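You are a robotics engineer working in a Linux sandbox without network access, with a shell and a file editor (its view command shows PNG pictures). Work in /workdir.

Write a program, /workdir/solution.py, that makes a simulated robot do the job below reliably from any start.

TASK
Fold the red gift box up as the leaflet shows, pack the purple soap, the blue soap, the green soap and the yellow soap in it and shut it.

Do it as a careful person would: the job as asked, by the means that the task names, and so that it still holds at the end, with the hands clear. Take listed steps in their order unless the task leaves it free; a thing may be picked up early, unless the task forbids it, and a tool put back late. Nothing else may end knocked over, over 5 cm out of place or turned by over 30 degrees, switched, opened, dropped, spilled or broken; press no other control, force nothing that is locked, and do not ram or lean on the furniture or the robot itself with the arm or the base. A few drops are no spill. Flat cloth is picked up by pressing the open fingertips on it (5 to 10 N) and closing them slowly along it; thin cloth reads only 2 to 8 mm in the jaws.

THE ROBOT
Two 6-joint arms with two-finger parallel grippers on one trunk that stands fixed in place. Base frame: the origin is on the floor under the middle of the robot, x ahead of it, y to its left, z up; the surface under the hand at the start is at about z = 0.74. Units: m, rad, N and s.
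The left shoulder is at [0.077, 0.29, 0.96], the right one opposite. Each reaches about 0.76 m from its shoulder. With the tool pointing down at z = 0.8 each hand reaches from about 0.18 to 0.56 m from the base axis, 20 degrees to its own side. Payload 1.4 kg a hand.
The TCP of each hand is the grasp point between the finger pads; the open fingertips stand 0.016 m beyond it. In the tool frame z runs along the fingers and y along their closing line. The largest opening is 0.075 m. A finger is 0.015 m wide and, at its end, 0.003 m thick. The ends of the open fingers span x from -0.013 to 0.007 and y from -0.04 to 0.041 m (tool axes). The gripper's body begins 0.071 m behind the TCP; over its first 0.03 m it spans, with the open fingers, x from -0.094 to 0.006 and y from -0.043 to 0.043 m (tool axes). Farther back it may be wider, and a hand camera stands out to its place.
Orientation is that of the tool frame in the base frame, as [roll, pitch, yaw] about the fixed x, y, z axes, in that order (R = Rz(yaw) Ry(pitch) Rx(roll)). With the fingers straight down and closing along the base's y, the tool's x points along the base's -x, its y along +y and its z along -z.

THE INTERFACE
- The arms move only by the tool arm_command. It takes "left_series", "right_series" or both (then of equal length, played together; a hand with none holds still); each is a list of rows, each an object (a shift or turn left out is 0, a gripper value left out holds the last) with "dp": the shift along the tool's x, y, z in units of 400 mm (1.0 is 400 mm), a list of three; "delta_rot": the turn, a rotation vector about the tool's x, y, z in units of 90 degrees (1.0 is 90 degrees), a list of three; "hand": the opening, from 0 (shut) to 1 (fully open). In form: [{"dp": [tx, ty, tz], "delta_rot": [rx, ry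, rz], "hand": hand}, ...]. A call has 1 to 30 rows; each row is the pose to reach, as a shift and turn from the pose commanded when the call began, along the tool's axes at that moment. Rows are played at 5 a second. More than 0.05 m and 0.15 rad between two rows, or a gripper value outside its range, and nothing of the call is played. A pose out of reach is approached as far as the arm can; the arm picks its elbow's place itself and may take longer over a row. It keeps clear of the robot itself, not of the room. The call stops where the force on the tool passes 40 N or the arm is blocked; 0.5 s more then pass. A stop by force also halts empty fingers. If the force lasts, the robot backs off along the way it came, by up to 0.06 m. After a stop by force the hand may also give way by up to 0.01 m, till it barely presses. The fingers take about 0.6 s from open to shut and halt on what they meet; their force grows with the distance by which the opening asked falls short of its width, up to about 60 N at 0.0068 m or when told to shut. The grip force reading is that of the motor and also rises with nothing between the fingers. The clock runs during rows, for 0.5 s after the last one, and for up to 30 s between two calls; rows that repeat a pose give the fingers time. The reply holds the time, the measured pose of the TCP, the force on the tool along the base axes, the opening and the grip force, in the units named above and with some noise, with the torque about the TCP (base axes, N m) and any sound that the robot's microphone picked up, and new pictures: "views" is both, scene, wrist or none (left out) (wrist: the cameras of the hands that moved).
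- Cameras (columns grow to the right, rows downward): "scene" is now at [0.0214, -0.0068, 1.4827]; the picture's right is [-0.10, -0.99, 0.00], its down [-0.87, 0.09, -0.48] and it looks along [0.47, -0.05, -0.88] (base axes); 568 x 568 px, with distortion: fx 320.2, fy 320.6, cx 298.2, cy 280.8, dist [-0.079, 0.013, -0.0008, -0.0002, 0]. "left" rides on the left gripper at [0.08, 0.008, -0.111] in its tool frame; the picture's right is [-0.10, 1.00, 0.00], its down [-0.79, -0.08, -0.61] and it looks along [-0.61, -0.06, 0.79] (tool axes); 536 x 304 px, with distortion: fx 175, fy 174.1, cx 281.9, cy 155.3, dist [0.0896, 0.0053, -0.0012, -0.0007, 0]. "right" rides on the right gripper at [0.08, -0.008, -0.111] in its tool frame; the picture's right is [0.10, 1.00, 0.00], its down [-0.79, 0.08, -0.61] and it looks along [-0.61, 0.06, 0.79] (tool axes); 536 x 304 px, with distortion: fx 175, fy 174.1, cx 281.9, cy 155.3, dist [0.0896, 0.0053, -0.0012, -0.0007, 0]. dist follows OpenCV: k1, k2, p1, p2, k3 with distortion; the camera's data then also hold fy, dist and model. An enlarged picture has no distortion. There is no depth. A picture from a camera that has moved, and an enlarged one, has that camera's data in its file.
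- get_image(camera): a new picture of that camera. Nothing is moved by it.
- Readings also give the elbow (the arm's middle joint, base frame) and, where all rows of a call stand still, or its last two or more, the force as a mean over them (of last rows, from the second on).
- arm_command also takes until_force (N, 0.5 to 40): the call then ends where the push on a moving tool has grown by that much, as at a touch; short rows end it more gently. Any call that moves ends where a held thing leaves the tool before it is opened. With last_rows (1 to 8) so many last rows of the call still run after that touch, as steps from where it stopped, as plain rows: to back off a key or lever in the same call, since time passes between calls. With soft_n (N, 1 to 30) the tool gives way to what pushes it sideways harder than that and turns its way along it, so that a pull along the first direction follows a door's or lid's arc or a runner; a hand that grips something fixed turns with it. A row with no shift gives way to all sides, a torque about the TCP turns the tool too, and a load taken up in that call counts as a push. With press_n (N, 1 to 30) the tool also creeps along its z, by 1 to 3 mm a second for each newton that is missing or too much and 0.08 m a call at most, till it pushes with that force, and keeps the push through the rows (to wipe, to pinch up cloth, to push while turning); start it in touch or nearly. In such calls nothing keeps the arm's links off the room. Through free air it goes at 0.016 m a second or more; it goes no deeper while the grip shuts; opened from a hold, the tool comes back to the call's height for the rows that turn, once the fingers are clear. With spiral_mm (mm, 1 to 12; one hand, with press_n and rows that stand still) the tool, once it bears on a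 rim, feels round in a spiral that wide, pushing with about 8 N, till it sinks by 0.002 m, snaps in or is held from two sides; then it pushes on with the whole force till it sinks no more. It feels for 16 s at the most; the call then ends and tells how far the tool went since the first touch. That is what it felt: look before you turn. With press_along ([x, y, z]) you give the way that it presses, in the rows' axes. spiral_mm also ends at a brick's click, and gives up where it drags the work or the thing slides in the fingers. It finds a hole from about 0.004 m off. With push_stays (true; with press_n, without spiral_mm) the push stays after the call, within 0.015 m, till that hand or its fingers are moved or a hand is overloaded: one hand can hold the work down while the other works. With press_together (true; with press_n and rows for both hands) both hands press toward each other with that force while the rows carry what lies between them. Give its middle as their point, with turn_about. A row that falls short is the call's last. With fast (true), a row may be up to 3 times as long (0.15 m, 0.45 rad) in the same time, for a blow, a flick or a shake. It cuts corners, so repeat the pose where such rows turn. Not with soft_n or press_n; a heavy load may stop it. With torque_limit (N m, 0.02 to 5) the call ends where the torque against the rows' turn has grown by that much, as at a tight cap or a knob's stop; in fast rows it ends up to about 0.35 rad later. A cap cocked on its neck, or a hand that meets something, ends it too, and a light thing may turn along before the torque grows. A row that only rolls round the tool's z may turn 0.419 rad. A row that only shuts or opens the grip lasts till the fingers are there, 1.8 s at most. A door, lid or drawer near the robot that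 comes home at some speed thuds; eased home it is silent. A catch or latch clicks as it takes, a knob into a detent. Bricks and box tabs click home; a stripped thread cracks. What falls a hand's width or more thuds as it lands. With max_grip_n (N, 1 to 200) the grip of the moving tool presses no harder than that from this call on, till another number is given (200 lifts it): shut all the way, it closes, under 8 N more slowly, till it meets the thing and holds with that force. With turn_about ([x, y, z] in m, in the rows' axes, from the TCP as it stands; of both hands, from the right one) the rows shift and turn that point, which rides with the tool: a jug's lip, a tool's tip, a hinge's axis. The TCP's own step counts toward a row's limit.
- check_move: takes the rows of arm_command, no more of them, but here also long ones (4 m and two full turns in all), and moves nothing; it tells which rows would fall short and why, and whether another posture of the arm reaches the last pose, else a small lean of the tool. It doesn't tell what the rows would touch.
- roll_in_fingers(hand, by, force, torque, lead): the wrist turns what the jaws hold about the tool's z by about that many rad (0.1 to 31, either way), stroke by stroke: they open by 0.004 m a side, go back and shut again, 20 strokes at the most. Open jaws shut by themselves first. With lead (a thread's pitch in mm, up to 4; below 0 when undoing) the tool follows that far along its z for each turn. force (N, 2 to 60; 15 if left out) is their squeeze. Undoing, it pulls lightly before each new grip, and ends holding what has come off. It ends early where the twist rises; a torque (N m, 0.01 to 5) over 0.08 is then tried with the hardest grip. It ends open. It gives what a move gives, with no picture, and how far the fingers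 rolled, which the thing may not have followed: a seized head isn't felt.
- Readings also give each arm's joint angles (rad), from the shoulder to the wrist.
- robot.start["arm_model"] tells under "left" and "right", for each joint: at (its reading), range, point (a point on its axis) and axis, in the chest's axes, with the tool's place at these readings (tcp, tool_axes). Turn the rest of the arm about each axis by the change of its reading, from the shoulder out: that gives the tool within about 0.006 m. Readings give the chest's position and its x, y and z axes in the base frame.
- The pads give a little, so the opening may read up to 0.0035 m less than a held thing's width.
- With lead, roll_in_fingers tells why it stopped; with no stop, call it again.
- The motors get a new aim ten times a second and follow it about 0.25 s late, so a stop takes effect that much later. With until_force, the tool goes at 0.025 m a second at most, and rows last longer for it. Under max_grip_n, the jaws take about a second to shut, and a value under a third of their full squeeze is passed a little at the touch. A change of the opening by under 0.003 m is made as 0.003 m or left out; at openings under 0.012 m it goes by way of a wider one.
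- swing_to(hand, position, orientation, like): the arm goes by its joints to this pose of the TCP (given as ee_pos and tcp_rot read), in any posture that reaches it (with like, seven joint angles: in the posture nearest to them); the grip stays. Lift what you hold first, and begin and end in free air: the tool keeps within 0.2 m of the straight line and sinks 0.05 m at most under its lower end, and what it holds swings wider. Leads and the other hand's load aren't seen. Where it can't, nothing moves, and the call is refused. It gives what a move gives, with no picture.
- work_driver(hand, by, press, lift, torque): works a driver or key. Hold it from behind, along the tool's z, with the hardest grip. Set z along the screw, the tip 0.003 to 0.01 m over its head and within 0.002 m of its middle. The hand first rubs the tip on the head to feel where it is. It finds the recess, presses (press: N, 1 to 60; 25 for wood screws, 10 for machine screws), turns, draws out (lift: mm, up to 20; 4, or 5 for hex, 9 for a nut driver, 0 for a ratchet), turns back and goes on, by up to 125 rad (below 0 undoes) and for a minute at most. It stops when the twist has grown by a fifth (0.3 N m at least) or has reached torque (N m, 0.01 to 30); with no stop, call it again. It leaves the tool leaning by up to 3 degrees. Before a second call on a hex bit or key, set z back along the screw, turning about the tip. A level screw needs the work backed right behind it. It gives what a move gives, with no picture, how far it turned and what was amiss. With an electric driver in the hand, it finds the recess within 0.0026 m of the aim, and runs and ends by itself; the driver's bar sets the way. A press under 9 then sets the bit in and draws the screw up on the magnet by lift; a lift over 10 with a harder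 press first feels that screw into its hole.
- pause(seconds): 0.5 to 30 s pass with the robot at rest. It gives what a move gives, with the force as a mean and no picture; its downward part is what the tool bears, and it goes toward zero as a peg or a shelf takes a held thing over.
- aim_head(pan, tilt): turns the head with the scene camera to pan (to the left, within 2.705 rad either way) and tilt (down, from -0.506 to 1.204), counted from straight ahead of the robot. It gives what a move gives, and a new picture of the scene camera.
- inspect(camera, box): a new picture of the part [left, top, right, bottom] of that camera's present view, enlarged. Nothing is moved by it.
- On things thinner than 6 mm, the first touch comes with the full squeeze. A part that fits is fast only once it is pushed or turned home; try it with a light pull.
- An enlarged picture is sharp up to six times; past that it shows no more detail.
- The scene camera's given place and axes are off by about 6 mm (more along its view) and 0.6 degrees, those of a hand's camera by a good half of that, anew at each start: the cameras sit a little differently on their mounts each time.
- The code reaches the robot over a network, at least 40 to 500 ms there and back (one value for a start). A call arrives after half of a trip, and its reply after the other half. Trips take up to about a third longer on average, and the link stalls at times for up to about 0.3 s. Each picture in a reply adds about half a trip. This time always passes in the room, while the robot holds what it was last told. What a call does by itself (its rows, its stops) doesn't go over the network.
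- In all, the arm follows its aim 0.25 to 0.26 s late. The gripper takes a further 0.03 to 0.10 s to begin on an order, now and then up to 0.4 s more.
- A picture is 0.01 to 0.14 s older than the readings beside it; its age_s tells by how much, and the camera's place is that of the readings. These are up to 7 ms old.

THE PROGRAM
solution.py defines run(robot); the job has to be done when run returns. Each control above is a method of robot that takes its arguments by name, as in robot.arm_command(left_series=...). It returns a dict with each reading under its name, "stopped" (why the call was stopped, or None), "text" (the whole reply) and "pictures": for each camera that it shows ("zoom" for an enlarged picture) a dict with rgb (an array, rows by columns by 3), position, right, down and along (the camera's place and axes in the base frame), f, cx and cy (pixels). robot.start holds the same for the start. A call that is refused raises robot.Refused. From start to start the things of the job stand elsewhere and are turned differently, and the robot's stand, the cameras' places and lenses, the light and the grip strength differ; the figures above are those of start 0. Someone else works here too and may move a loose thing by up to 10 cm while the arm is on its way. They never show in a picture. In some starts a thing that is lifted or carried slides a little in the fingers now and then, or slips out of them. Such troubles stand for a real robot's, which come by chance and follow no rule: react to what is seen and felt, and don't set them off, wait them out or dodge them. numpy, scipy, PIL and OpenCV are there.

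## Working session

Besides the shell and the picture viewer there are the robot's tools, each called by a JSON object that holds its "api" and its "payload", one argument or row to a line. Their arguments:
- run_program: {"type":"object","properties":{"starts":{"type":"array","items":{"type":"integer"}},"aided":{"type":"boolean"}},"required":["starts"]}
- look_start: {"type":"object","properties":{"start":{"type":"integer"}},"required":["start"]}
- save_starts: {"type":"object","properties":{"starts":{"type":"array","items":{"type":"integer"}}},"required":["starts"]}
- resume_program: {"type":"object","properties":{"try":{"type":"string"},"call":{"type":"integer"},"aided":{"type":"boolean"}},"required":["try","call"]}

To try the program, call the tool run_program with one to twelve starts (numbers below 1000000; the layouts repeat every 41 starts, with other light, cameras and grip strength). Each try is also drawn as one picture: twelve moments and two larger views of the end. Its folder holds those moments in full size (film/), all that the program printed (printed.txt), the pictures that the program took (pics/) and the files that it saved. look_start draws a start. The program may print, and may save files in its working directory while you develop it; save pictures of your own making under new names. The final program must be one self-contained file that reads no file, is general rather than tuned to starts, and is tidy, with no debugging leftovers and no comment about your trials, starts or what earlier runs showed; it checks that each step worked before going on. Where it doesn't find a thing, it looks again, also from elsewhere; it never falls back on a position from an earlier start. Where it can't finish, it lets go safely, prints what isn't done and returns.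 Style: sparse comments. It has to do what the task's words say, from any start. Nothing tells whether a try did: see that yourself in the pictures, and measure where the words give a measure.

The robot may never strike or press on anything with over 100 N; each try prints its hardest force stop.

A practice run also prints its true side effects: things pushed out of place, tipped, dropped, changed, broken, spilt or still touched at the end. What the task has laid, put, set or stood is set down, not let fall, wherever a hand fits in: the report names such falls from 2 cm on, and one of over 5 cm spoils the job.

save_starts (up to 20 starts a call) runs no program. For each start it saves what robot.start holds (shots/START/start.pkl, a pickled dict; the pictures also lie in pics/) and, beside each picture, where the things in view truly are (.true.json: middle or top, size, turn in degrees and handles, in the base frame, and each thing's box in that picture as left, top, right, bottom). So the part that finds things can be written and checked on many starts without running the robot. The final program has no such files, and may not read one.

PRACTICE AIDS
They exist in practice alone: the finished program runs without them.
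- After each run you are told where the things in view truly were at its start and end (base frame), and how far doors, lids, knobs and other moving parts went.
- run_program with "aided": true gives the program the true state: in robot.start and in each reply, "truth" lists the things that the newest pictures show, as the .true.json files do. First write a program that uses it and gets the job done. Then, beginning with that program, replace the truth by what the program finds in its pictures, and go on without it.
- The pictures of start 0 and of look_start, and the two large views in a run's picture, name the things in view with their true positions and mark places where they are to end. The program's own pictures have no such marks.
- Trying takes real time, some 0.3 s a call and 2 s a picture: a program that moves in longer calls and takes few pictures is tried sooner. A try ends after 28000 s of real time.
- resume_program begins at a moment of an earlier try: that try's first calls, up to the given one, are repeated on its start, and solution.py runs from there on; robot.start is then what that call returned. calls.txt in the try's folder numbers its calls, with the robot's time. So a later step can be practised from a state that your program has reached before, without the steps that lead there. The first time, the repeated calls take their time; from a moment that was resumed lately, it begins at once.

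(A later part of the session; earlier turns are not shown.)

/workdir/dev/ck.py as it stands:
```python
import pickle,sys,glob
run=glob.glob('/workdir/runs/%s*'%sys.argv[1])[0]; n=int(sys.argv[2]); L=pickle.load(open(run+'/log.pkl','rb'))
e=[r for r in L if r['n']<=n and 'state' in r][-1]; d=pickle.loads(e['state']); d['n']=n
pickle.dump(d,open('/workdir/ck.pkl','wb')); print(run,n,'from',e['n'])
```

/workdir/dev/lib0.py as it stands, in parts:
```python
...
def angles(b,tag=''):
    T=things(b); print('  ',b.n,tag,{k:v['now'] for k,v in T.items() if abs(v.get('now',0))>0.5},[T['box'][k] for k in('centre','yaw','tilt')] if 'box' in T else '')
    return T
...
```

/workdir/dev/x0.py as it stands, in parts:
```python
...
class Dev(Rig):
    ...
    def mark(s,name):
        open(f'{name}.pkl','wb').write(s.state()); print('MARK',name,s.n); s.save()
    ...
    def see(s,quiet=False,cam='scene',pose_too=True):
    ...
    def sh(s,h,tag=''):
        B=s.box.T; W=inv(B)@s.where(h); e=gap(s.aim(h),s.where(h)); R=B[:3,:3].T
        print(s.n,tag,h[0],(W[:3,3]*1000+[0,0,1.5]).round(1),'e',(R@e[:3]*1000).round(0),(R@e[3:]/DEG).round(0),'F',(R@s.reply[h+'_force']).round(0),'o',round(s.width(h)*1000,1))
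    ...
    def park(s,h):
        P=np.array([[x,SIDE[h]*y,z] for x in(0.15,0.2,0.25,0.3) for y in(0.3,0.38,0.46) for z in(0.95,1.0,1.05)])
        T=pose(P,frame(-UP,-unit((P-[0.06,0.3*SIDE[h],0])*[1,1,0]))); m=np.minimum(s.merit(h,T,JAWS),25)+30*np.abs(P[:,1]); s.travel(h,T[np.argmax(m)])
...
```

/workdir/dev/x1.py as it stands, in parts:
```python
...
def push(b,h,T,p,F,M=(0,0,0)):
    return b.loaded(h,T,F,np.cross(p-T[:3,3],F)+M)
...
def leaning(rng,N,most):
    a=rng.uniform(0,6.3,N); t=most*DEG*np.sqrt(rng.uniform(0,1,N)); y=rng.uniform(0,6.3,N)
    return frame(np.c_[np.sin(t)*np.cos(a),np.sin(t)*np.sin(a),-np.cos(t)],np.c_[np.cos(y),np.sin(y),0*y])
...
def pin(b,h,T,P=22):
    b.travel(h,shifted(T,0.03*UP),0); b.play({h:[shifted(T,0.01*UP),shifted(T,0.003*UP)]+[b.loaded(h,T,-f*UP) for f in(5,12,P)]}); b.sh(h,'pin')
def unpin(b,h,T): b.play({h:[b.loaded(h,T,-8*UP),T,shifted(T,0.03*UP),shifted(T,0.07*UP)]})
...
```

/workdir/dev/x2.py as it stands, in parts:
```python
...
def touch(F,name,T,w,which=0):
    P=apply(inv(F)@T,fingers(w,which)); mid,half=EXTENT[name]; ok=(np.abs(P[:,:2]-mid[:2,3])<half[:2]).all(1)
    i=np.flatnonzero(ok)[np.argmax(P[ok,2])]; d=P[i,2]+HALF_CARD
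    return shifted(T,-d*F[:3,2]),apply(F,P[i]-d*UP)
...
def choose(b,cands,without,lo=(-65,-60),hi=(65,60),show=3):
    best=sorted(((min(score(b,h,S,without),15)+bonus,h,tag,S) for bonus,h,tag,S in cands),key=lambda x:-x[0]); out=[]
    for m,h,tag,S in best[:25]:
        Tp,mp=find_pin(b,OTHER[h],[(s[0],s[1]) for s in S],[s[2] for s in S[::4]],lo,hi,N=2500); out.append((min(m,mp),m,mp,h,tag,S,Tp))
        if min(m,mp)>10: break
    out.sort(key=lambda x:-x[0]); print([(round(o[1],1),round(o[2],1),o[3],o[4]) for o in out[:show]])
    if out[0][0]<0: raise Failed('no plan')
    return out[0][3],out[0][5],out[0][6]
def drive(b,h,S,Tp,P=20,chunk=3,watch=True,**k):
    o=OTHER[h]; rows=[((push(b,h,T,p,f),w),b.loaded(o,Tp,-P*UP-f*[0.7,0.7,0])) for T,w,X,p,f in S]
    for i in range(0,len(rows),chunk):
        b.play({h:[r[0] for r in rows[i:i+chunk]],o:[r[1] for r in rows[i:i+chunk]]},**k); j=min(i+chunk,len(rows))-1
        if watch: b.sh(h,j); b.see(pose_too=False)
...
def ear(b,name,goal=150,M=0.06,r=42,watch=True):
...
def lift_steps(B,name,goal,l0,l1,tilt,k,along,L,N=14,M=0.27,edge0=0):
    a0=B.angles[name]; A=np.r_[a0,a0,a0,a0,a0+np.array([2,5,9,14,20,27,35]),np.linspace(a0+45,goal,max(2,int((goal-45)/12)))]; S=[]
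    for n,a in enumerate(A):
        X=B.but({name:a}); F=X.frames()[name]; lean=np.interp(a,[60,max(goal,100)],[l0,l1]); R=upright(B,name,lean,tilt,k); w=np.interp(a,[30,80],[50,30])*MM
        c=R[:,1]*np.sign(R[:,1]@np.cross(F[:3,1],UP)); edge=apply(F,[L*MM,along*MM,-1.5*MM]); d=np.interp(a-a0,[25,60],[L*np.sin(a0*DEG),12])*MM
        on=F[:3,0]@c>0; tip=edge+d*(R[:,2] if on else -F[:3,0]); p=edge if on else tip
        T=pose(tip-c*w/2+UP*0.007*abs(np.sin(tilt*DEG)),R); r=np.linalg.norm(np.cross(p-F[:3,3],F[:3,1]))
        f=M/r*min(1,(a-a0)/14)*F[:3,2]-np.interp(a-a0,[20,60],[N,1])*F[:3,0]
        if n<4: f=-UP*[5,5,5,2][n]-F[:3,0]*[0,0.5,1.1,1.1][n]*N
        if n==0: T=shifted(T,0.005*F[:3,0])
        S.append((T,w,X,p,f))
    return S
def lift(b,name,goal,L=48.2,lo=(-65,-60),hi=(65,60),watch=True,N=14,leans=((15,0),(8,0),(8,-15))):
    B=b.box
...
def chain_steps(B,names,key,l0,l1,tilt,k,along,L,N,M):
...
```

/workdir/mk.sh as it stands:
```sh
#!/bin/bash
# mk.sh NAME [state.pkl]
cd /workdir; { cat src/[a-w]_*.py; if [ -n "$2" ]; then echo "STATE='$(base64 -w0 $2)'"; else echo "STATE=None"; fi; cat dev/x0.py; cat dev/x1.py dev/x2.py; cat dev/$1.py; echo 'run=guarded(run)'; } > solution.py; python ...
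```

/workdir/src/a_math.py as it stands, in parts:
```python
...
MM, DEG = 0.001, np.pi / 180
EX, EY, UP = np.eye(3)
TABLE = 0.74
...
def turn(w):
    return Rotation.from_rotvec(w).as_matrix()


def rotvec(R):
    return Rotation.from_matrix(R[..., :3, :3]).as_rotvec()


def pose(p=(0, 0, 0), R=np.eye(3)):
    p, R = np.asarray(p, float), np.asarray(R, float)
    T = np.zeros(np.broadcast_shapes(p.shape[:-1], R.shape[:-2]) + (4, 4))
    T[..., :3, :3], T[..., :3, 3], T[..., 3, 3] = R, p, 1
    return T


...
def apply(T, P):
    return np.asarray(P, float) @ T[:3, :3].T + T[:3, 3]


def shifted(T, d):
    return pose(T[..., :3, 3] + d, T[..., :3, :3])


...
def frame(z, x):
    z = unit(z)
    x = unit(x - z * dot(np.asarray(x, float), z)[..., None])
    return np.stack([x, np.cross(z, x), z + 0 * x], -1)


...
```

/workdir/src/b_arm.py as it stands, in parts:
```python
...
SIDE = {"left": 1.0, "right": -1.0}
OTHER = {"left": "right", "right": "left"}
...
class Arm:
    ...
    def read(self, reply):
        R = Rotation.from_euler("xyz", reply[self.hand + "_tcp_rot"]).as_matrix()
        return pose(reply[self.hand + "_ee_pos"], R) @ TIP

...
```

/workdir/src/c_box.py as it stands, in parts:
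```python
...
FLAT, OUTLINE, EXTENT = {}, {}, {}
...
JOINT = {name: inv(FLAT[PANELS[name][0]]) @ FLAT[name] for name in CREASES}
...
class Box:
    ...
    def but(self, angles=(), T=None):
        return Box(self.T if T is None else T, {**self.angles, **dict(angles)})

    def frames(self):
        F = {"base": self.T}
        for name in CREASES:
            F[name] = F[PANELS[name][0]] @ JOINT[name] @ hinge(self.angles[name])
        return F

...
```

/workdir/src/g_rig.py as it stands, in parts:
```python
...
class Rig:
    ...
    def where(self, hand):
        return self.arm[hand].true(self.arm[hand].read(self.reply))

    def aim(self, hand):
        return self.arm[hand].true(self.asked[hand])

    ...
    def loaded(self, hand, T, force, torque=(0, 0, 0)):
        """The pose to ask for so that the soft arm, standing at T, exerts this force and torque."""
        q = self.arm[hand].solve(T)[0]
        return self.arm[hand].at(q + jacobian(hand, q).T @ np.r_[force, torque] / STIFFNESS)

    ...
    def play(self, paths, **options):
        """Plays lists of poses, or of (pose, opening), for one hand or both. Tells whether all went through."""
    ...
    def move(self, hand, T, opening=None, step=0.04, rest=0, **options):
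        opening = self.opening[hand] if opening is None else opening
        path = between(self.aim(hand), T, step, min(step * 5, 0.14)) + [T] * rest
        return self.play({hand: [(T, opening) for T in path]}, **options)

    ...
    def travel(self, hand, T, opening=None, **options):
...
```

{"api": "resume_program", "payload": {
  "try": "029_start26",
  "call": 40,
  "aided": true
}}

```text
start 26: the program ran to its end; ended at 134 s after 24 calls; force stops 0; side effects: none; picture: runs/037_start26/film.png
truly, at the start (base frame, m): red gift box middle [0.345, 0.168, 0.741], turned 169.0 degrees; soap middle [0.288, 0.456, 0.75], turned -57.0 degrees; red gift box inside top [0.345, 0.166, 0.743], turned 169.0 degrees; soap middle [0.395, 0.471, 0.75], turned 144.0 degrees; soap middle [0.395, 0.575, 0.75], turned -58.0 degrees; soap middle [0.527, 0.494, 0.75], turned -169.0 degrees; red gift box back wall middle [0.325, 0.059, 0.741], turned to -0.0 degrees (shut 90.0, open 0.0); red gift box lid middle [0.305, -0.045, 0.741], turned to 0.0 degrees (shut 90.0, open 0.0); red gift box right back ear middle [0.211, 0.081, 0.741], turned to 0.0 degrees (shut 90.0, open 0.0); red gift box right lid wing middle [0.201, -0.028, 0.741], turned to 0.0 degrees (shut 90.0, open 0.0); red gift box left lid wing middle [0.408, -0.068, 0.741], turned to 0.0 degrees (shut 90.0, open 0.0); red gift box lid flap middle [0.286, -0.144, 0.741], turned to 0.0 degrees (shut 90.0, open 0.0); red gift box right side middle [0.231, 0.189, 0.741], turned to 0.0 degrees (shut 90.0, open 0.0); red gift box left back ear middle [0.438, 0.038, 0.741], turned to 0.0 degrees (shut 90.0, open 0.0); red gift box left side middle [0.459, 0.146, 0.741], turned to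 0.0 degrees (shut 90.0, open 0.0); red gift box front wall middle [0.366, 0.276, 0.741], turned to -0.0 degrees (shut 90.0, open 0.0)
truly, at the end (base frame, m): red gift box middle [0.386, 0.053, 0.741], turned 167.0 degrees; soap middle [0.288, 0.456, 0.75], turned -57.0 degrees; red gift box inside top [0.385, 0.052, 0.743], turned 167.0 degrees; soap middle [0.395, 0.471, 0.75], turned 144.0 degrees; soap middle [0.395, 0.575, 0.75], turned -58.0 degrees; soap middle [0.527, 0.494, 0.75], turned -169.0 degrees; red gift box lid flap middle [0.315, -0.256, 0.742], turned to 0.0 degrees (shut 90.0, open 0.0); red gift box right front ear middle [0.298, 0.189, 0.745], turned to 0.0 degrees (shut 90.0, open 0.0); red gift box inner wall middle [0.422, 0.214, 0.742], turned to -0.0 degrees (shut 90.0, open 0.0); red gift box wall top middle [0.416, 0.188, 0.742], turned to -0.0 degrees (shut 90.0, open 0.0); red gift box right lid wing middle [0.234, -0.137, 0.742], turned to 0.0 degrees (shut 90.0, open 0.0); red gift box lid middle [0.337, -0.157, 0.742], turned to -0.0 degrees (shut 90.0, open 0.0); red gift box front wall middle [0.41, 0.161, 0.742], turned to 0.1 degrees (shut 90.0, open 0.0); red gift box left lid wing middle [0.44, -0.184, 0.742], turned to 0.0 degrees (shut 90.0, open 0.0); red gift box right side middle [0.273, 0.079, 0.745], turned to 7.9 degrees (shut 90.0, open 0.0)
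truly, parts that move: red gift box back wall turns from 90 (shut) to 0 (open) degrees: -0 at the start, -0 to 0.1 on the way, 0 at the end; red gift box lid turns from 90 (shut) to 0 (open) degrees: 0 at the start, -0.1 to 0 on the way, -0 at the end; red gift box right back ear turns from 90 (shut) to 0 (open) degrees: 0 at the start, 0 to 0.2 on the way, 0.2 at the end; red gift box right lid wing turns from 90 (shut) to 0 (open) degrees: 0 at the start, 0 to 0 on the way, 0 at the end; red gift box left lid wing turns from 90 (shut) to 0 (open) degrees: 0 at the start, 0 to 0 on the way, 0 at the end; red gift box lid flap turns from 90 (shut) to 0 (open) degrees: 0 at the start, 0 to 0 on the way, 0 at the end; red gift box right side turns from 90 (shut) to 0 (open) degrees: 0 at the start, 0 to 24.4 on the way, 7.9 at the end; red gift box left back ear turns from 90 (shut) to 0 (open) degrees: 0 at the start, 0 to 0.1 on the way, 0.1 at the end
[(np.float64(11.1), np.float64(13.5), 'left', (-1, 8, 0, 0, 0)), (15.6, np.float64(7.1), 'left', (-1, 3, -10, 0, 0)), (18.0, -9, 'right', (1, 15, 0, 0, 0))]
43 pin r [-33.2  25.9  -0. ] e [ 14. -20.  27.] [-6. -6. -1.] F [-2. -2. 20.] o 0.0
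45 in l [122.1   1.1   2.2] e [ 0. -0.  3.] [-0.  0.  0.] F [0. 1. 9.] o 49.8
dz -1.2636954258969935
46 8 l [104.9   1.9  24.4] e [ 53. -16. -16.] [ -2. -13.   1.] F [12.  1. -2.] o 51.0
       47 side+ 24 [[0.386, 0.053, 0.741], 167.0, 0] 
48 2 l [77.   7.5 38.2] e [ 2.  1. -0.] [ 0. -1.  0.] F [ 1. -0.  1.] o 39.3
       49 side+ 8 [[0.386, 0.053, 0.741], 167.0, 0] 
50 5 l [41.5  8.  43.7] e [-1. -1.  1.] [0. 0. 0.] F [ 3. -2.  1.] o 30.4
       51 side+ 8 [[0.386, 0.053, 0.741], 167.0, 0] 
52 8 l [17.2 11.  28.3] e [ 0. -1.  1.] [-0.  0.  0.] F [ 3. -1.  1.] o 30.4
       53 side+ 8 [[0.386, 0.053, 0.741], 167.0, 0] 
54 11 l [10.6 16.4  7.1] e [-0. -0.  1.] [-0.  0.  0.] F [ 4. -3.  1.] o 30.4
       55 side+ 8 [[0.386, 0.053, 0.741], 167.0, 0] 
56 12 l [16.1 16.2  3.4] e [-3.  2.  3.] [ 0.  1. -0.] F [ 2. -1.  2.] o 30.4
       57 side+ 8 [[0.386, 0.053, 0.741], 167.0, 0] 
       60 side+ 8 [[0.386, 0.053, 0.741], 167.0, 0] 
       64 side+ 8 [[0.386, 0.053, 0.741], 167.0, 0] 
MARK side+ 64
```

```bash
cd /workdir; cat >> dev/x2.py <<'E'
def lever(b,names,key,L,lo,hi,chunk=3,N=12,M=0.27,leans=((15,0),(8,0),(8,-15)),alongs=(0,),nback=4,P=22,first=None):
    B=b.box; name=names[-1]
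    C=[(l0/5,h,(k,l0,l1,0,al),chain_steps(B,names,key(B),l0,l1,0,k,al,L,N,M)) for h in SIDE for k in(1,-1) for l0,l1 in leans for al in alongs]
    tags={id(c[3]):c[2] for c in C}
    h,S,Tp=choose(b,C,names,lo,hi); o=OTHER[h]; b.park(h); pin(b,o,Tp,P); k,l0,l1,t,al=tags[id(S)]; b.travel(h,shifted(S[0][0],0.035*UP),S[0][1])
    for i in range(4):
        S=chain_steps(b.box,names,key(b.box),l0,l1,0,k,al,L,N,M); T0=S[0][0]; a0=sum(b.box.angles[n] for n in names)
        b.play({h:[shifted(T0,0.012*UP+0.003*B.frames()[name][:3,0]),shifted(T0,0.004*UP)]+[push(b,h,shifted(T0,-0.002*UP),S[0][3],S[0][4])]*2}); b.sh(h,'in')
        dz=(b.where(h)-T0)[2,3]; S=[(shifted(s[0],dz*UP),)+s[1:] for s in S]
        if a0>5.5 or not first: break
        drive(b,h,S[1:first],Tp,P=P,chunk=30); back=[S[first-2][0],S[first-3][0],shifted(T0,0.012*UP+0.006*B.frames()[name][:3,0])]
        b.play({h:back,o:[b.loaded(o,Tp,-P*UP)]*3}); b.see(pose_too=False)
    drive(b,h,S[1:10],Tp,P=P,chunk=9); drive(b,h,S[10:],Tp,P=P,chunk=chunk)
    back=[(s[0],s[1]) for s in S[::-1]][:nback]
    b.play({h:back,o:[b.loaded(o,Tp,-20*UP)]*len(back)}); b.move(h,shifted(b.aim(h),0.05*UP)); b.see(pose_too=False)
    b.park(h); unpin(b,o,Tp); b.park(o); b.see()
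def side(b,name):
    def key(B):
        a0=B.angles[name]; return [(a,) for a in [a0+a for a in(0,2,5,9,14,20,27,35)]+[a for a in(45,58,72,86,100,114,127,138,147,155,161,166) if a>a0+40]]
    lever(b,[name],key,48.2,(-70,-22),(70,22),N=13,M=lambda a:np.interp(a,[130,145,160],[0.3,0.6,0.85]),nback=8,leans=((15,0),(8,0),(3,-10)),first=10)
E
cat > dev/p10.py <<'E'
def run(robot):
    b=Dev(robot)
    for name in('side+','side-'):
        side(b,name); b.mark(name)
        if b.box.angles[name]<50: return
E
./mk.sh p10 ck.pkl
```

```text
(no output)
```

{"api": "resume_program", "payload": {
  "try": "029_start26",
  "call": 40,
  "aided": true
}}

```text
start 26: the program ran to its end; ended at 182 s after 49 calls; force stops 0; side effects: gift box is still touched; gift box left side is still touched; picture: runs/038_start26/film.png
truly, at the start (base frame, m): red gift box middle [0.345, 0.168, 0.741], turned 169.0 degrees; soap middle [0.288, 0.456, 0.75], turned -57.0 degrees; red gift box inside top [0.345, 0.166, 0.743], turned 169.0 degrees; soap middle [0.395, 0.471, 0.75], turned 144.0 degrees; soap middle [0.395, 0.575, 0.75], turned -58.0 degrees; soap middle [0.527, 0.494, 0.75], turned -169.0 degrees; red gift box back wall middle [0.325, 0.059, 0.741], turned to -0.0 degrees (shut 90.0, open 0.0); red gift box lid middle [0.305, -0.045, 0.741], turned to 0.0 degrees (shut 90.0, open 0.0); red gift box right back ear middle [0.211, 0.081, 0.741], turned to 0.0 degrees (shut 90.0, open 0.0); red gift box right lid wing middle [0.201, -0.028, 0.741], turned to 0.0 degrees (shut 90.0, open 0.0); red gift box left lid wing middle [0.408, -0.068, 0.741], turned to 0.0 degrees (shut 90.0, open 0.0); red gift box lid flap middle [0.286, -0.144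, 0.741], turned to 0.0 degrees (shut 90.0, open 0.0); red gift box right side middle [0.231, 0.189, 0.741], turned to 0.0 degrees (shut 90.0, open 0.0); red gift box left back ear middle [0.438, 0.038, 0.741], turned to 0.0 degrees (shut 90.0, open 0.0); red gift box left side middle [0.459, 0.146, 0.741], turned to 0.0 degrees (shut 90.0, open 0.0); red gift box front wall middle [0.366, 0.276, 0.741], turned to -0.0 degrees (shut 90.0, open 0.0)
truly, at the end (base frame, m): red gift box middle [0.384, 0.054, 0.741], turned 168.0 degrees; soap middle [0.288, 0.456, 0.75], turned -57.0 degrees; red gift box inside top [0.384, 0.053, 0.743], turned 168.0 degrees; soap middle [0.395, 0.471, 0.75], turned 144.0 degrees; soap middle [0.395, 0.575, 0.75], turned -58.0 degrees; soap middle [0.527, 0.494, 0.75], turned -169.0 degrees; red gift box left side middle [0.456, 0.038, 0.758], turned to 137.0 degrees (shut 90.0, open 0.0); red gift box right side middle [0.294, 0.074, 0.766], turned to 87.9 degrees (shut 90.0, open 0.0); red gift box right back ear middle [0.255, -0.024, 0.765], turned to -39.6 degrees (shut 90.0, open 0.0); red gift box back wall middle [0.36, -0.054, 0.741], turned to 0.2 degrees (shut 90.0, open 0.0); red gift box left back ear middle [0.434, -0.069, 0.759], turned to -4.6 degrees (shut 90.0, open 0.0); red gift box left front ear middle [0.482, 0.148, 0.76], turned to -4.6 degrees (shut 90.0, open 0.0); red gift box front wall middle [0.408, 0.163, 0.742], turned to 0.2 degrees (shut 90.0, open 0.0); red gift box right front ear middle [0.299, 0.181, 0.765], turned to -39.6 degrees (shut 90.0, open 0.0); red gift box wall top middle [0.414, 0.189, 0.742], turned to -0.0 degrees (shut 90.0, open 0.0); red gift box inner wall middle [0.42, 0.216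, 0.742], turned to -0.0 degrees (shut 90.0, open 0.0)
truly, parts that move: red gift box back wall turns from 90 (shut) to 0 (open) degrees: -0 at the start, -0 to 0.2 on the way, 0.2 at the end; red gift box lid turns from 90 (shut) to 0 (open) degrees: 0 at the start, -0.2 to 0 on the way, -0.1 at the end; red gift box right back ear turns from 90 (shut) to 0 (open) degrees: 0 at the start, -78.9 to 0.2 on the way, -39.6 at the end; red gift box right lid wing turns from 90 (shut) to 0 (open) degrees: 0 at the start, 0 to 0 on the way, 0 at the end; red gift box left lid wing turns from 90 (shut) to 0 (open) degrees: 0 at the start, 0 to 0 on the way, 0 at the end; red gift box lid flap turns from 90 (shut) to 0 (open) degrees: 0 at the start, 0 to 0 on the way, 0 at the end; red gift box right side turns from 90 (shut) to 0 (open) degrees: 0 at the start, 0 to 161.6 on the way, 87.9 at the end; red gift box left back ear turns from 90 (shut) to 0 (open) degrees: 0 at the start, -4.6 to 0.1 on the way, -4.6 at the end
1.   1.] F [8. 3. 0.] o 49.0
       52 side+ 33 fe- 1 [[0.386, 0.053, 0.741], 167.0, 0] 
53 2 l [94.1  1.6 37.7] e [31. -6. -5.] [-1. -7.  1.] F [10. -2.  4.] o 33.5
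       54 side+ 62 fe- 1 [[0.386, 0.053, 0.741], 167.0, 0] 
55 5 l [53.1  2.1 36.2] e [22. -8. -3.] [-1. -5.  1.] F [ 7. -2.  1.] o 30.9
       56 side+ 122 fe- 1 [[0.386, 0.053, 0.741], 167.0, 0] 
57 8 l [41.   1.7 23.2] e [ 34. -14.   3.] [-3. -7.  2.] F [ 9. -1. 15.] o 30.9
       58 side+ 146 fe+ -25 be+ -25 fe- 1 [[0.386, 0.053, 0.741], 167.0, 0] 
59 11 l [37.2  2.1 10.7] e [ 18. -12.  11.] [-3. -4.  1.] F [ 3.  2. 29.] o 30.8
       60 side+ 162 fe+ -79 be+ -79 fe- 1 [[0.386, 0.053, 0.741], 167.0, 0] 
       63 side+ 88 fe+ -40 be+ -40 fe- 1 [[0.386, 0.053, 0.741], 167.0, 0] 
       67 side+ 88 fe+ -40 be+ -40 fe- 1 [[0.386, 0.053, 0.741], 167.0, 0] 
MARK side+ 67
[(np.float64(10.7), np.float64(7.9), 'left', (-1, 3, -10, 0, 0)), (np.float64(-5.9), np.float64(6.1), 'left', (-1, 8, 0, 0, 0)), (-8.4, -9, 'left', (1, 3, -10, 0, 0))]
70 pin r [70.1 22.8 -1.4] e [-19. -54.  37.] [-13.   6.   3.] F [ 0.  4. 23.] o 0.0
72 in l [-116.7   -1.    -1. ] e [-1.  3.  5.] [ 1.  0. -0.] F [ 6. -1.  6.] o 50.3
73 8 l [-106.3    0.5   17.5] e [-62.   6.  -7.] [ 1. 14.  3.] F [-12.  -1.  -2.] o 51.7
       74 side+ 88 fe+ -40 be+ -40 side- 21 fe- -1 [[0.385, 0.054, 0.741], 167.0, 0] 
       76 side+ 88 fe+ -40 be+ -40 side- 5 [[0.385, 0.054, 0.741], 167.0, 0] 
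77 in l [-116.5   -2.7   -0.6] e [-1.  1.  5.] [ 1.  0. -0.] F [-5. -1.  8.] o 50.3
78 8 l [-103.7   -1.2   18.1] e [-62.   5.  -5.] [ 1. 13.  3.] F [-6. -2.  1.] o 49.8
       79 side+ 88 fe+ -40 be+ -40 side- 29 [[0.385, 0.054, 0.741], 168.0, 0] 
       81 side+ 88 fe+ -40 be+ -40 side- 11 [[0.385, 0.054, 0.741], 168.0, 0] 
82 in l [-115.    -2.4   -0.4] e [-1.  1.  5.] [ 1.  0. -0.] F [-6.  1.  6.] o 48.6
83 8 l [-103.9   -0.2   14.5] e [-63.   7.  -7.] [ 1. 14.  3.] F [-9. -0.  0.] o 48.1
       84 side+ 88 fe+ -40 be+ -40 side- 30 [[0.385, 0.054, 0.741], 168.0, 0] 
85 2 l [-90.8  -0.5  35. ] e [-31.   2.   1.] [0. 7. 2.] F [-9.  1.  2.] o 33.7
       86 side+ 88 fe+ -40 be+ -40 side- 67 [[0.384, 0.054, 0.741], 168.0, 0] 
87 5 l [-46.7  -1.2  27.7] e [-27.   6.   2.] [1. 6. 2.] F [-8.  1.  1.] o 30.1
       88 side+ 88 fe+ -40 be+ -40 side- 135 fe- -1 be- -1 [[0.384, 0.054, 0.741], 168.0, 0] 
  ! 89 left hand out of reach, approached as far as the arm can: row 2 (row 2: the arm would meet the other arm; short by 0.023 m and 0.035 rad)
FAILED cut
```

```bash
cd /workdir; python - <<'E'
s=open('dev/x2.py').read()
s=s.replace("b.loaded(o,Tp,-P*UP-f*[0.7,0.7,0])) for T,w,X,p,f in S]","b.loaded(o,Tp,-P*UP-f*[1,1,0]*max(0,1-6/(1e-6+np.hypot(*f[:2]))))) for T,w,X,p,f in S]")
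s=s.replace("""        if n<4: f=-UP*[5,5,5,2][n]-F[:3,0]*[0,0.5,1.1,1.1][n]*N
        if n==0: T=shifted(T,0.005*F[:3,0])
        S.append((T,w,X,p,f))
    return S
def chain(""","""        if a>125: f=(M(a) if callable(M) else M)/r*(F[:3,2]+np.interp(a,[125,145],[0,0.4])*-F[:3,0])
        if n<4: f=-UP*[5,5,5,2][n]-F[:3,0]*[0,0.5,1.1,1.1][n]*N
        if n==0: T=shifted(T,0.005*F[:3,0])
        S.append((T,w,X,p,f))
    return S
def chain(""")
s=s.replace("if a0>5.5 or not first: break","if a0>4.5 or not first: break")
s=s.replace("(45,58,72,86,100,114,127,138,147,155,161,166) if","(45,58,72,86,100,114,127,138,147,155,161) if").replace("[0.3,0.6,0.85]),nback=8,leans=((15,0),(8,0),(3,-10)),first=10","[0.3,0.55,0.75]),nback=7,leans=((15,0),(8,0),(3,-10)),first=10")
open('dev/x2.py','w').write(s)
E
cat > dev/p10.py <<'E'
def run(robot):
    b=Dev(robot)
    for name in('side-',):
        side(b,name); b.mark(name)
        if b.box.angles[name]<50: return
    for name in('front ear+','front ear-'): ear(b,name,152,watch=False); b.mark(name[6:])
E
python dev/ck.py 038 67; ./mk.sh p10 ck.pkl
```

```text
/workdir/runs/038_start26 67 from 67
```

{"api": "resume_program", "payload": {
  "try": "038_start26",
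  "call": 67,
  "aided": true
}}

```text
start 26: the program ran to its end; ended at 259 s after 59 calls; force stops 0; side effects: none; picture: runs/039_start26/film.png
truly, at the start (base frame, m): red gift box middle [0.345, 0.168, 0.741], turned 169.0 degrees; soap middle [0.288, 0.456, 0.75], turned -57.0 degrees; red gift box inside top [0.345, 0.166, 0.743], turned 169.0 degrees; soap middle [0.395, 0.471, 0.75], turned 144.0 degrees; soap middle [0.395, 0.575, 0.75], turned -58.0 degrees; soap middle [0.527, 0.494, 0.75], turned -169.0 degrees; red gift box back wall middle [0.325, 0.059, 0.741], turned to -0.0 degrees (shut 90.0, open 0.0); red gift box lid middle [0.305, -0.045, 0.741], turned to 0.0 degrees (shut 90.0, open 0.0); red gift box right back ear middle [0.211, 0.081, 0.741], turned to 0.0 degrees (shut 90.0, open 0.0); red gift box right lid wing middle [0.201, -0.028, 0.741], turned to 0.0 degrees (shut 90.0, open 0.0); red gift box left lid wing middle [0.408, -0.068, 0.741], turned to 0.0 degrees (shut 90.0, open 0.0); red gift box lid flap middle [0.286, -0.144, 0.741], turned to 0.0 degrees (shut 90.0, open 0.0); red gift box right side middle [0.231, 0.189, 0.741], turned to 0.0 degrees (shut 90.0, open 0.0); red gift box left back ear middle [0.438, 0.038, 0.741], turned to 0.0 degrees (shut 90.0, open 0.0); red gift box left side middle [0.459, 0.146, 0.741], turned to 0.0 degrees (shut 90.0, open 0.0); red gift box front wall middle [0.366, 0.276, 0.741], turned to -0.0 degrees (shut 90.0, open 0.0)
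truly, at the end (base frame, m): red gift box middle [0.388, 0.044, 0.741], turned 170.0 degrees; soap middle [0.288, 0.456, 0.75], turned -57.0 degrees; red gift box inside top [0.388, 0.043, 0.743], turned 170.0 degrees; soap middle [0.395, 0.471, 0.75], turned 144.0 degrees; soap middle [0.395, 0.575, 0.75], turned -58.0 degrees; soap middle [0.527, 0.494, 0.75], turned -169.0 degrees; red gift box lid flap middle [0.333, -0.268, 0.742], turned to 0.0 degrees (shut 90.0, open 0.0); red gift box right front ear middle [0.319, 0.171, 0.766], turned to 4.6 degrees (shut 90.0, open 0.0); red gift box inner wall middle [0.417, 0.207, 0.743], turned to 1.1 degrees (shut 90.0, open 0.0); red gift box right lid wing middle [0.246, -0.154, 0.742], turned to 0.0 degrees (shut 90.0, open 0.0); red gift box lid middle [0.351, -0.169, 0.741], turned to 0.0 degrees (shut 90.0, open 0.0); red gift box wall top middle [0.412, 0.18, 0.742], turned to 0.8 degrees (shut 90.0, open 0.0); red gift box front wall middle [0.407, 0.154, 0.742], turned to 0.2 degrees (shut 90.0, open 0.0); red gift box left lid wing middle [0.454, -0.19, 0.742], turned to 0.0 degrees (shut 90.0, open 0.0); red gift box right side middle [0.297, 0.06, 0.766], turned to 88.2 degrees (shut 90.0, open 0.0)
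truly, parts that move: red gift box back wall turns from 90 (shut) to 0 (open) degrees: -0 at the start, -0 to 1.2 on the way, -0 at the end; red gift box lid turns from 90 (shut) to 0 (open) degrees: 0 at the start, -0.3 to 0 on the way, 0 at the end; red gift box right back ear turns from 90 (shut) to 0 (open) degrees: 0 at the start, -78.9 to 0.2 on the way, -39.3 at the end; red gift box right lid wing turns from 90 (shut) to 0 (open) degrees: 0 at the start, 0 to 0 on the way, 0 at the end; red gift box left lid wing turns from 90 (shut) to 0 (open) degrees: 0 at the start, 0 to 0 on the way, 0 at the end; red gift box lid flap turns from 90 (shut) to 0 (open) degrees: 0 at the start, 0 to 0 on the way, 0 at the end; red gift box right side turns from 90 (shut) to 0 (open) degrees: 0 at the start, 0 to 161.6 on the way, 88.2 at the end; red gift box left back ear turns from 90 (shut) to 0 (open) degrees: 0 at the start, -38.9 to 0.1 on the way, -32.7 at the end
 50.0
       79 side+ 87 fe+ -40 be+ -40 side- 24 [[0.385, 0.054, 0.741], 168.0, 0] 
80 2 l [-103.4   -1.1   29.6] e [-40.   1.  -2.] [0. 9. 2.] F [-10.  -1.   0.] o 39.6
       81 side+ 87 fe+ -40 be+ -40 side- 45 [[0.385, 0.054, 0.741], 168.0, 0] 
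82 5 l [-61.2  -1.4  35.2] e [-35.   5.   5.] [1. 7. 2.] F [-2. -0.  3.] o 30.3
       83 side+ 87 fe+ -40 be+ -40 side- 120 [[0.385, 0.054, 0.741], 168.0, 0] 
84 8 l [-42.4  -2.5  20.8] e [-40.  10.  12.] [3. 8. 2.] F [-5. -1. 12.] o 30.3
       85 side+ 87 fe+ -40 be+ -40 side- 142 fe- -14 be- -14 [[0.385, 0.054, 0.741], 168.0, 0] 
86 11 l [-40.7  -3.7   7.7] e [-33.  16.  18.] [4. 7. 1.] F [ 1. -2. 25.] o 30.1
       87 side+ 87 fe+ -40 be+ -40 side- 150 fe- -39 be- -39 [[0.385, 0.054, 0.741], 168.0, 0] 
       90 side+ 87 fe+ -40 be+ -40 side- 85 fe- -33 be- -33 [[0.385, 0.054, 0.741], 168.0, 0] 
       94 side+ 87 fe+ -40 be+ -40 side- 85 fe- -33 be- -33 [[0.387, 0.055, 0.741], 168.0, 0] 
MARK side- 94
[(np.float64(14.3), np.float64(21.0), 'left', [-0.4, -0.0, -0.9])]
97 pin r [-23.6  57.4   1.8] e [ -5. -11.   8.] [-3.  1. -0.] F [-3. -2. 13.] o 0.0
99 in l [163.  -80.5  22.5] e [-1. -1.  0.] [ 0.  0. -0.] F [0. 1. 0.] o 0.0
100 12 l [ 96.8 -72.1  37.3] e [ 20. -23.   4.] [-5. -5. -3.] F [ 0. -9.  3.] o 0.0
       101 front -2 rim 2 inner 1 side+ 99 fe+ 24 be+ -39 side- 85 fe- -33 be- -33 [[0.381, 0.038, 0.742], 173.0, 1] 
       103 rim 1 inner 1 side+ 88 fe+ 5 be+ -39 side- 85 fe- -33 be- -33 [[0.388, 0.041, 0.741], 170.0, 0] 
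       105 inner 1 side+ 106 fe+ 7 be+ -39 side- 85 fe- -33 be- -33 [[0.388, 0.041, 0.742], 170.0, 0] 
       110 inner 1 side+ 88 fe+ 5 be+ -39 side- 85 fe- -33 be- -33 [[0.387, 0.043, 0.741], 170.0, 0] 
MARK ear+ 110
[(np.float64(14.6), np.float64(15.6), 'left', [0.1, 0.3, -1.0])]
113 pin r [ 4.4 58.  -2.2] e [-18. -24.  19.] [-6.  4. -1.] F [ 3.  4. 18.] o 0.0
115 in l [-133.9 -107.5   24.3] e [ 2. -2.  2.] [ 0. -0. -0.] F [-0.  0.  2.] o 0.0
116 12 l [-87.7 -86.   39.7] e [-10. -38.   7.] [-9.  2.  1.] F [  1. -15.   4.] o 0.0
       117 front -5 rim 2 inner 2 back 1 side+ 88 fe+ 5 be+ -39 side- 106 fe- 21 be- -33 [[0.389, 0.042, 0.743], 169.0, 1] 
       119 rim 1 inner 1 side+ 88 fe+ 5 be+ -39 side- 85 fe- 4 be- -33 [[0.387, 0.044, 0.741], 170.0, 0] 
       121 rim 1 inner 1 side+ 88 fe+ 5 be+ -39 side- 105 fe- 4 be- -33 [[0.387, 0.044, 0.741], 170.0, 0] 
       126 rim 1 inner 1 side+ 88 fe+ 5 be+ -39 side- 105 fe- 4 be- -33 [[0.388, 0.044, 0.741], 170.0, 0] 
MARK ear- 126
```

```bash
cd /workdir; cat >> dev/x2.py <<'E'
def ear_steps(B,name,A,k,tilts,r=32,depth=16,side=86,w=0.004):
    S=[]; sd='side'+name[-1]
    for a,t,s in zip(A,tilts,np.interp(A,[A[0],A[0]+20],[B.angles[sd],side])):
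        X=B.but({name:a,sd:s}); F=X.frames()[name]; up=np.sign(F[2,1]); p=apply(F,[r*MM,up*(22-depth)*MM,0])
        S.append((pose(p,frame(-up*F[:3,1],k*F[:3,0])@turn([0,t*DEG,0])),w,X,p,np.zeros(3)))
    return S
def ear2(b,name,goal=150,watch=True):
    B=b.box; a0=B.angles[name]; A=np.linspace(a0,goal,13); rest=0.58*(goal-12)
    C=[(-abs(t0)/10-abs(t1)/10,h,(k,t0,t1),ear_steps(B,name,A,k,np.linspace(t0,t1,13),r=30 if k<0 else 38)) for h in SIDE for k in(1,-1) for t0 in(-20,0,20) for t1 in(-20,0,20)]
    h,S,Tp=choose(b,C,[name]); o=OTHER[h]; b.park(h); pin(b,o,Tp,10); T0=S[0][0]
    b.travel(h,shifted(T0,0.04*UP),0.03); b.move(h,T0,step=0.015,rest=1); b.play({h:[(T0,0.004)]*3}); b.sh(h,'in')
    drive(b,h,S,Tp,P=10,chunk=13 if not watch else 4)
    back=[s[0] for s in S[::-1] if s[2].angles[name]>rest-8]; b.play({h:back+[(back[-1],0.016)]*2+[shifted(back[-1],0.04*UP)]}); b.see(pose_too=False)
    b.park(h); unpin(b,o,Tp); b.park(o); b.see()
E
cat > dev/p10.py <<'E'
def run(robot):
    b=Dev(robot)
    for name in('front ear+','front ear-'): ear2(b,name,150); b.mark(name[6:])
E
python dev/ck.py 039 94; ./mk.sh p10 ck.pkl
```

```text
/workdir/runs/039_start26 94 from 94
```

{"api": "resume_program", "payload": {
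  "try": "039_start26",
  "call": 94,
  "aided": true
}}

```text
start 26: the program ran to its end; ended at 192 s after 0 calls; force stops 0; side effects: none; picture: runs/040_start26/film.png
truly, at the start (base frame, m): red gift box middle [0.345, 0.168, 0.741], turned 169.0 degrees; soap middle [0.288, 0.456, 0.75], turned -57.0 degrees; red gift box inside top [0.345, 0.166, 0.743], turned 169.0 degrees; soap middle [0.395, 0.471, 0.75], turned 144.0 degrees; soap middle [0.395, 0.575, 0.75], turned -58.0 degrees; soap middle [0.527, 0.494, 0.75], turned -169.0 degrees; red gift box back wall middle [0.325, 0.059, 0.741], turned to -0.0 degrees (shut 90.0, open 0.0); red gift box lid middle [0.305, -0.045, 0.741], turned to 0.0 degrees (shut 90.0, open 0.0); red gift box right back ear middle [0.211, 0.081, 0.741], turned to 0.0 degrees (shut 90.0, open 0.0); red gift box right lid wing middle [0.201, -0.028, 0.741], turned to 0.0 degrees (shut 90.0, open 0.0); red gift box left lid wing middle [0.408, -0.068, 0.741], turned to 0.0 degrees (shut 90.0, open 0.0); red gift box lid flap middle [0.286, -0.144, 0.741], turned to 0.0 degrees (shut 90.0, open 0.0); red gift box right side middle [0.231, 0.189, 0.741], turned to 0.0 degrees (shut 90.0, open 0.0); red gift box left back ear middle [0.438, 0.038, 0.741], turned to 0.0 degrees (shut 90.0, open 0.0); red gift box left side middle [0.459, 0.146, 0.741], turned to 0.0 degrees (shut 90.0, open 0.0); red gift box front wall middle [0.366, 0.276, 0.741], turned to -0.0 degrees (shut 90.0, open 0.0)
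truly, at the end (base frame, m): red gift box middle [0.387, 0.055, 0.741], turned 168.0 degrees; soap middle [0.288, 0.456, 0.75], turned -57.0 degrees; red gift box inside top [0.386, 0.054, 0.743], turned 168.0 degrees; soap middle [0.395, 0.471, 0.75], turned 144.0 degrees; soap middle [0.395, 0.575, 0.75], turned -58.0 degrees; soap middle [0.527, 0.494, 0.75], turned -169.0 degrees; red gift box lid flap middle [0.319, -0.255, 0.741], turned to 0.0 degrees (shut 90.0, open 0.0); red gift box right front ear middle [0.3, 0.182, 0.765], turned to -39.6 degrees (shut 90.0, open 0.0); red gift box inner wall middle [0.422, 0.217, 0.742], turned to -0.0 degrees (shut 90.0, open 0.0); red gift box wall top middle [0.416, 0.19, 0.742], turned to -0.0 degrees (shut 90.0, open 0.0); red gift box right lid wing middle [0.237, -0.137, 0.742], turned to 0.0 degrees (shut 90.0, open 0.0); red gift box lid middle [0.341, -0.156, 0.742], turned to -0.1 degrees (shut 90.0, open 0.0); red gift box front wall middle [0.41, 0.163, 0.742], turned to 0.1 degrees (shut 90.0, open 0.0); red gift box left lid wing middle [0.443, -0.182, 0.742], turned to 0.0 degrees (shut 90.0, open 0.0); red gift box right side middle [0.296, 0.075, 0.766], turned to 87.1 degrees (shut 90.0, open 0.0)
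truly, parts that move: red gift box back wall turns from 90 (shut) to 0 (open) degrees: -0 at the start, -0 to 0.3 on the way, 0.1 at the end; red gift box lid turns from 90 (shut) to 0 (open) degrees: 0 at the start, -0.3 to 0 on the way, -0.1 at the end; red gift box right back ear turns from 90 (shut) to 0 (open) degrees: 0 at the start, -39.7 to 0 on the way, -39.6 at the end; red gift box right lid wing turns from 90 (shut) to 0 (open) degrees: 0 at the start, 0 to 0 on the way, 0 at the end; red gift box left lid wing turns from 90 (shut) to 0 (open) degrees: 0 at the start, 0 to 0 on the way, 0 at the end; red gift box lid flap turns from 90 (shut) to 0 (open) degrees: 0 at the start, 0 to 0 on the way, 0 at the end; red gift box right side turns from 90 (shut) to 0 (open) degrees: 0 at the start, 0 to 88.1 on the way, 87.1 at the end; red gift box left back ear turns from 90 (shut) to 0 (open) degrees: 0 at the start, -38.9 to 0.1 on the way, -32.9 at the end
[(np.float64(-6.0), np.float64(16.2), 'left', (1, 20, 20)), (-9.0, -9, 'right', (1, 0, 0)), (-11.0, np.float64(22.1), 'left', (1, 0, 20))]
FAILED no plan
```

```bash
cd /workdir; cat >> dev/x2.py <<'E'
def ear(b,name,goal=150,M=0.07,r=44,watch=True):
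    B=b.box; a0=B.angles[name]; side='side'+name[-1]; s0=B.angles[side]; C=[]; states=[]; A=np.linspace(a0,goal,15)
    up=np.sign(B.frames()[name][:3,1]@UP)
    for a in A:
        m=M*min(1,(a-a0)/20); X=B.but({name:a,side:s0-np.interp(a,[100,150],[0,12])}); states.append((X,X.frames()[name],m))
    for R0,R1 in zip(leaning(b.rng,1500,30),leaning(b.rng,1500,30)):
        S=[]; w=rotvec(R1@R0.T); high=0
        if np.linalg.norm(w)>1.8: continue
        for (X,F,m),a in zip(states,A):
            R=turn(w*np.interp(a,[0,90],[0,1]))@R0; T,p=touch(F,name,pose(apply(F,[r*MM,up*-10*MM,0]),R),0); S.append((T,0,X,p,m/(r*MM)*F[:3,2]))
            if -15<a<50: high=max(high,(p[2]-TABLE)/MM)
            if high>25: break
        else: C+=[(5*(-R0[2,2]-R1[2,2]-2),h,np.round(R0[:,2],1).tolist(),S) for h in SIDE]
    print(len(C)); h,S,Tp=choose(b,C,[name]); o=OTHER[h]; b.park(h); pin(b,o,Tp,12); T0=shifted(S[0][0],-0.008*states[0][1][:3,2])
    b.travel(h,shifted(T0,0.05*UP),0); b.move(h,T0,step=0.015,rest=1); b.sh(h,'in')
    drive(b,h,S,Tp,P=12,chunk=15 if not watch else 4)
    b.play({h:[S[-2][0],S[-3][0],S[-4][0],shifted(S[-5][0],0.015*UP),shifted(S[-6][0],0.05*UP)]}); b.see(pose_too=False)
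    R=S[-1][0][:3,:3]; y=np.sign(JOINT[name][1,3]*FLAT[side][1,1])*55*MM*np.sign(FLAT[side][1,1]); P=[]
    for a,m in((58,0),(75,0.05),(90,0.1)):
        F=B.but({side:a}).frames()[side]; T,p=touch(F,side,pose(apply(F,[0.032,y,0]),R),0); P.append(push(b,h,T,p,m/0.04*F[:3,2]))
    b.play({h:[shifted(P[0],0.035*UP)]+P+P[-1:]}); b.see(pose_too=False)
    b.play({h:[P[1],shifted(P[0],0.04*UP)]}); b.park(h); unpin(b,o,Tp); b.park(o); b.see()
E
cat > dev/p10.py <<'E'
def run(robot):
    b=Dev(robot)
    for name in('front ear+','front ear-'): ear(b,name,145); b.mark(name[6:])
E
./mk.sh p10 ck.pkl
```

```text
(no output)
```

{"api": "resume_program", "payload": {
  "try": "039_start26",
  "call": 94,
  "aided": true
}}

```text
start 26: the program ran to its end; ended at 224 s after 16 calls; force stops 0; side effects: gift box is still touched; picture: runs/041_start26/film.png
truly, at the start (base frame, m): red gift box middle [0.345, 0.168, 0.741], turned 169.0 degrees; soap middle [0.288, 0.456, 0.75], turned -57.0 degrees; red gift box inside top [0.345, 0.166, 0.743], turned 169.0 degrees; soap middle [0.395, 0.471, 0.75], turned 144.0 degrees; soap middle [0.395, 0.575, 0.75], turned -58.0 degrees; soap middle [0.527, 0.494, 0.75], turned -169.0 degrees; red gift box back wall middle [0.325, 0.059, 0.741], turned to -0.0 degrees (shut 90.0, open 0.0); red gift box lid middle [0.305, -0.045, 0.741], turned to 0.0 degrees (shut 90.0, open 0.0); red gift box right back ear middle [0.211, 0.081, 0.741], turned to 0.0 degrees (shut 90.0, open 0.0); red gift box right lid wing middle [0.201, -0.028, 0.741], turned to 0.0 degrees (shut 90.0, open 0.0); red gift box left lid wing middle [0.408, -0.068, 0.741], turned to 0.0 degrees (shut 90.0, open 0.0); red gift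 box lid flap middle [0.286, -0.144, 0.741], turned to 0.0 degrees (shut 90.0, open 0.0); red gift box right side middle [0.231, 0.189, 0.741], turned to 0.0 degrees (shut 90.0, open 0.0); red gift box left back ear middle [0.438, 0.038, 0.741], turned to 0.0 degrees (shut 90.0, open 0.0); red gift box left side middle [0.459, 0.146, 0.741], turned to 0.0 degrees (shut 90.0, open 0.0); red gift box front wall middle [0.366, 0.276, 0.741], turned to -0.0 degrees (shut 90.0, open 0.0)
truly, at the end (base frame, m): red gift box middle [0.387, 0.055, 0.741], turned 168.0 degrees; soap middle [0.288, 0.456, 0.75], turned -57.0 degrees; red gift box inside top [0.386, 0.054, 0.743], turned 168.0 degrees; soap middle [0.395, 0.471, 0.75], turned 144.0 degrees; soap middle [0.395, 0.575, 0.75], turned -58.0 degrees; soap middle [0.527, 0.494, 0.75], turned -169.0 degrees; red gift box back wall middle [0.363, -0.053, 0.741], turned to 0.1 degrees (shut 90.0, open 0.0); red gift box right side middle [0.297, 0.075, 0.766], turned to 88.5 degrees (shut 90.0, open 0.0); red gift box left side middle [0.478, 0.035, 0.766], turned to 84.8 degrees (shut 90.0, open 0.0); red gift box right front ear middle [0.344, 0.157, 0.766], turned to 76.0 degrees (shut 90.0, open 0.0); red gift box right back ear middle [0.258, -0.023, 0.765], turned to -39.6 degrees (shut 90.0, open 0.0); red gift box lid middle [0.341, -0.156, 0.742], turned to -0.1 degrees (shut 90.0, open 0.0); red gift box front wall middle [0.41, 0.163, 0.742], turned to 0.1 degrees (shut 90.0, open 0.0); red gift box wall top middle [0.416, 0.19, 0.742], turned to -0.0 degrees (shut 90.0, open 0.0); red gift box left front ear middle [0.517, 0.137, 0.764], turned to -32.9 degrees (shut 90.0, open 0.0); red gift box left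 lid wing middle [0.443, -0.182, 0.742], turned to 0.0 degrees (shut 90.0, open 0.0)
truly, parts that move: red gift box back wall turns from 90 (shut) to 0 (open) degrees: -0 at the start, -0 to 0.1 on the way, 0.1 at the end; red gift box lid turns from 90 (shut) to 0 (open) degrees: 0 at the start, -0.1 to 0 on the way, -0.1 at the end; red gift box right back ear turns from 90 (shut) to 0 (open) degrees: 0 at the start, -39.6 to 0 on the way, -39.6 at the end; red gift box right lid wing turns from 90 (shut) to 0 (open) degrees: 0 at the start, 0 to 0 on the way, 0 at the end; red gift box left lid wing turns from 90 (shut) to 0 (open) degrees: 0 at the start, 0 to 0 on the way, 0 at the end; red gift box lid flap turns from 90 (shut) to 0 (open) degrees: 0 at the start, 0 to 0 on the way, 0 at the end; red gift box right side turns from 90 (shut) to 0 (open) degrees: 0 at the start, 0 to 88.6 on the way, 88.5 at the end; red gift box left back ear turns from 90 (shut) to 0 (open) degrees: 0 at the start, -32.9 to 0 on the way, -32.9 at the end
38
[(np.float64(14.1), np.float64(8.5), 'left', [-0.0, -0.5, -0.9]), (np.float64(6.4), np.float64(17.9), 'left', [0.2, -0.2, -1.0]), (np.float64(4.3), np.float64(19.9), 'left', [0.2, -0.4, -0.9])]
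97 pin r [-14.2  49.1  -2.4] e [ -9. -20.  18.] [-6.  2.  0.] F [ 1.  2. 12.] o 0.0
99 in l [152.7 -91.4  12.8] e [-0. -1. -0.] [-0.  0. -0.] F [ 0. -0.  1.] o 0.0
100 3 l [  95.7 -128.9   14.8] e [ 0. -1. -1.] [-0. -0.  0.] F [3. 2. 2.] o 0.0
       101 side+ 87 fe+ 7 be+ -40 side- 85 fe- -33 be- -33 [[0.387, 0.055, 0.741], 168.0, 0] 
102 7 l [  57.8 -116.7   16.9] e [-2. -1. -0.] [-0.  0.  0.] F [ 4. -1.  1.] o 0.0
       103 side+ 85 fe+ 59 be+ -40 side- 85 fe- -33 be- -33 [[0.387, 0.055, 0.741], 168.0, 0] 
104 11 l [ 42.6 -98.5  19.9] e [-0. -3.  1.] [-1.  0. -0.] F [ 2. -3.  4.] o 0.0
       105 side+ 87 fe+ 96 be+ -40 side- 85 fe- -33 be- -33 [[0.387, 0.055, 0.741], 168.0, 0] 
106 14 l [ 56.6 -61.7  26.5] e [-0. -3.  1.] [-1. -0. -0.] F [ 2. -3.  2.] o 0.0
       107 side+ 87 fe+ 144 be+ -40 side- 85 fe- -33 be- -33 [[0.387, 0.055, 0.741], 168.0, 0] 
       109 side+ 88 fe+ 76 be+ -40 side- 85 fe- -33 be- -33 [[0.387, 0.055, 0.741], 168.0, 0] 
  ! 110 left hand out of reach, approached as far as the arm can: row 4 (row 4: the arm would meet the robot's body; short by 0.015 m and 0.0 rad)
FAILED cut
```

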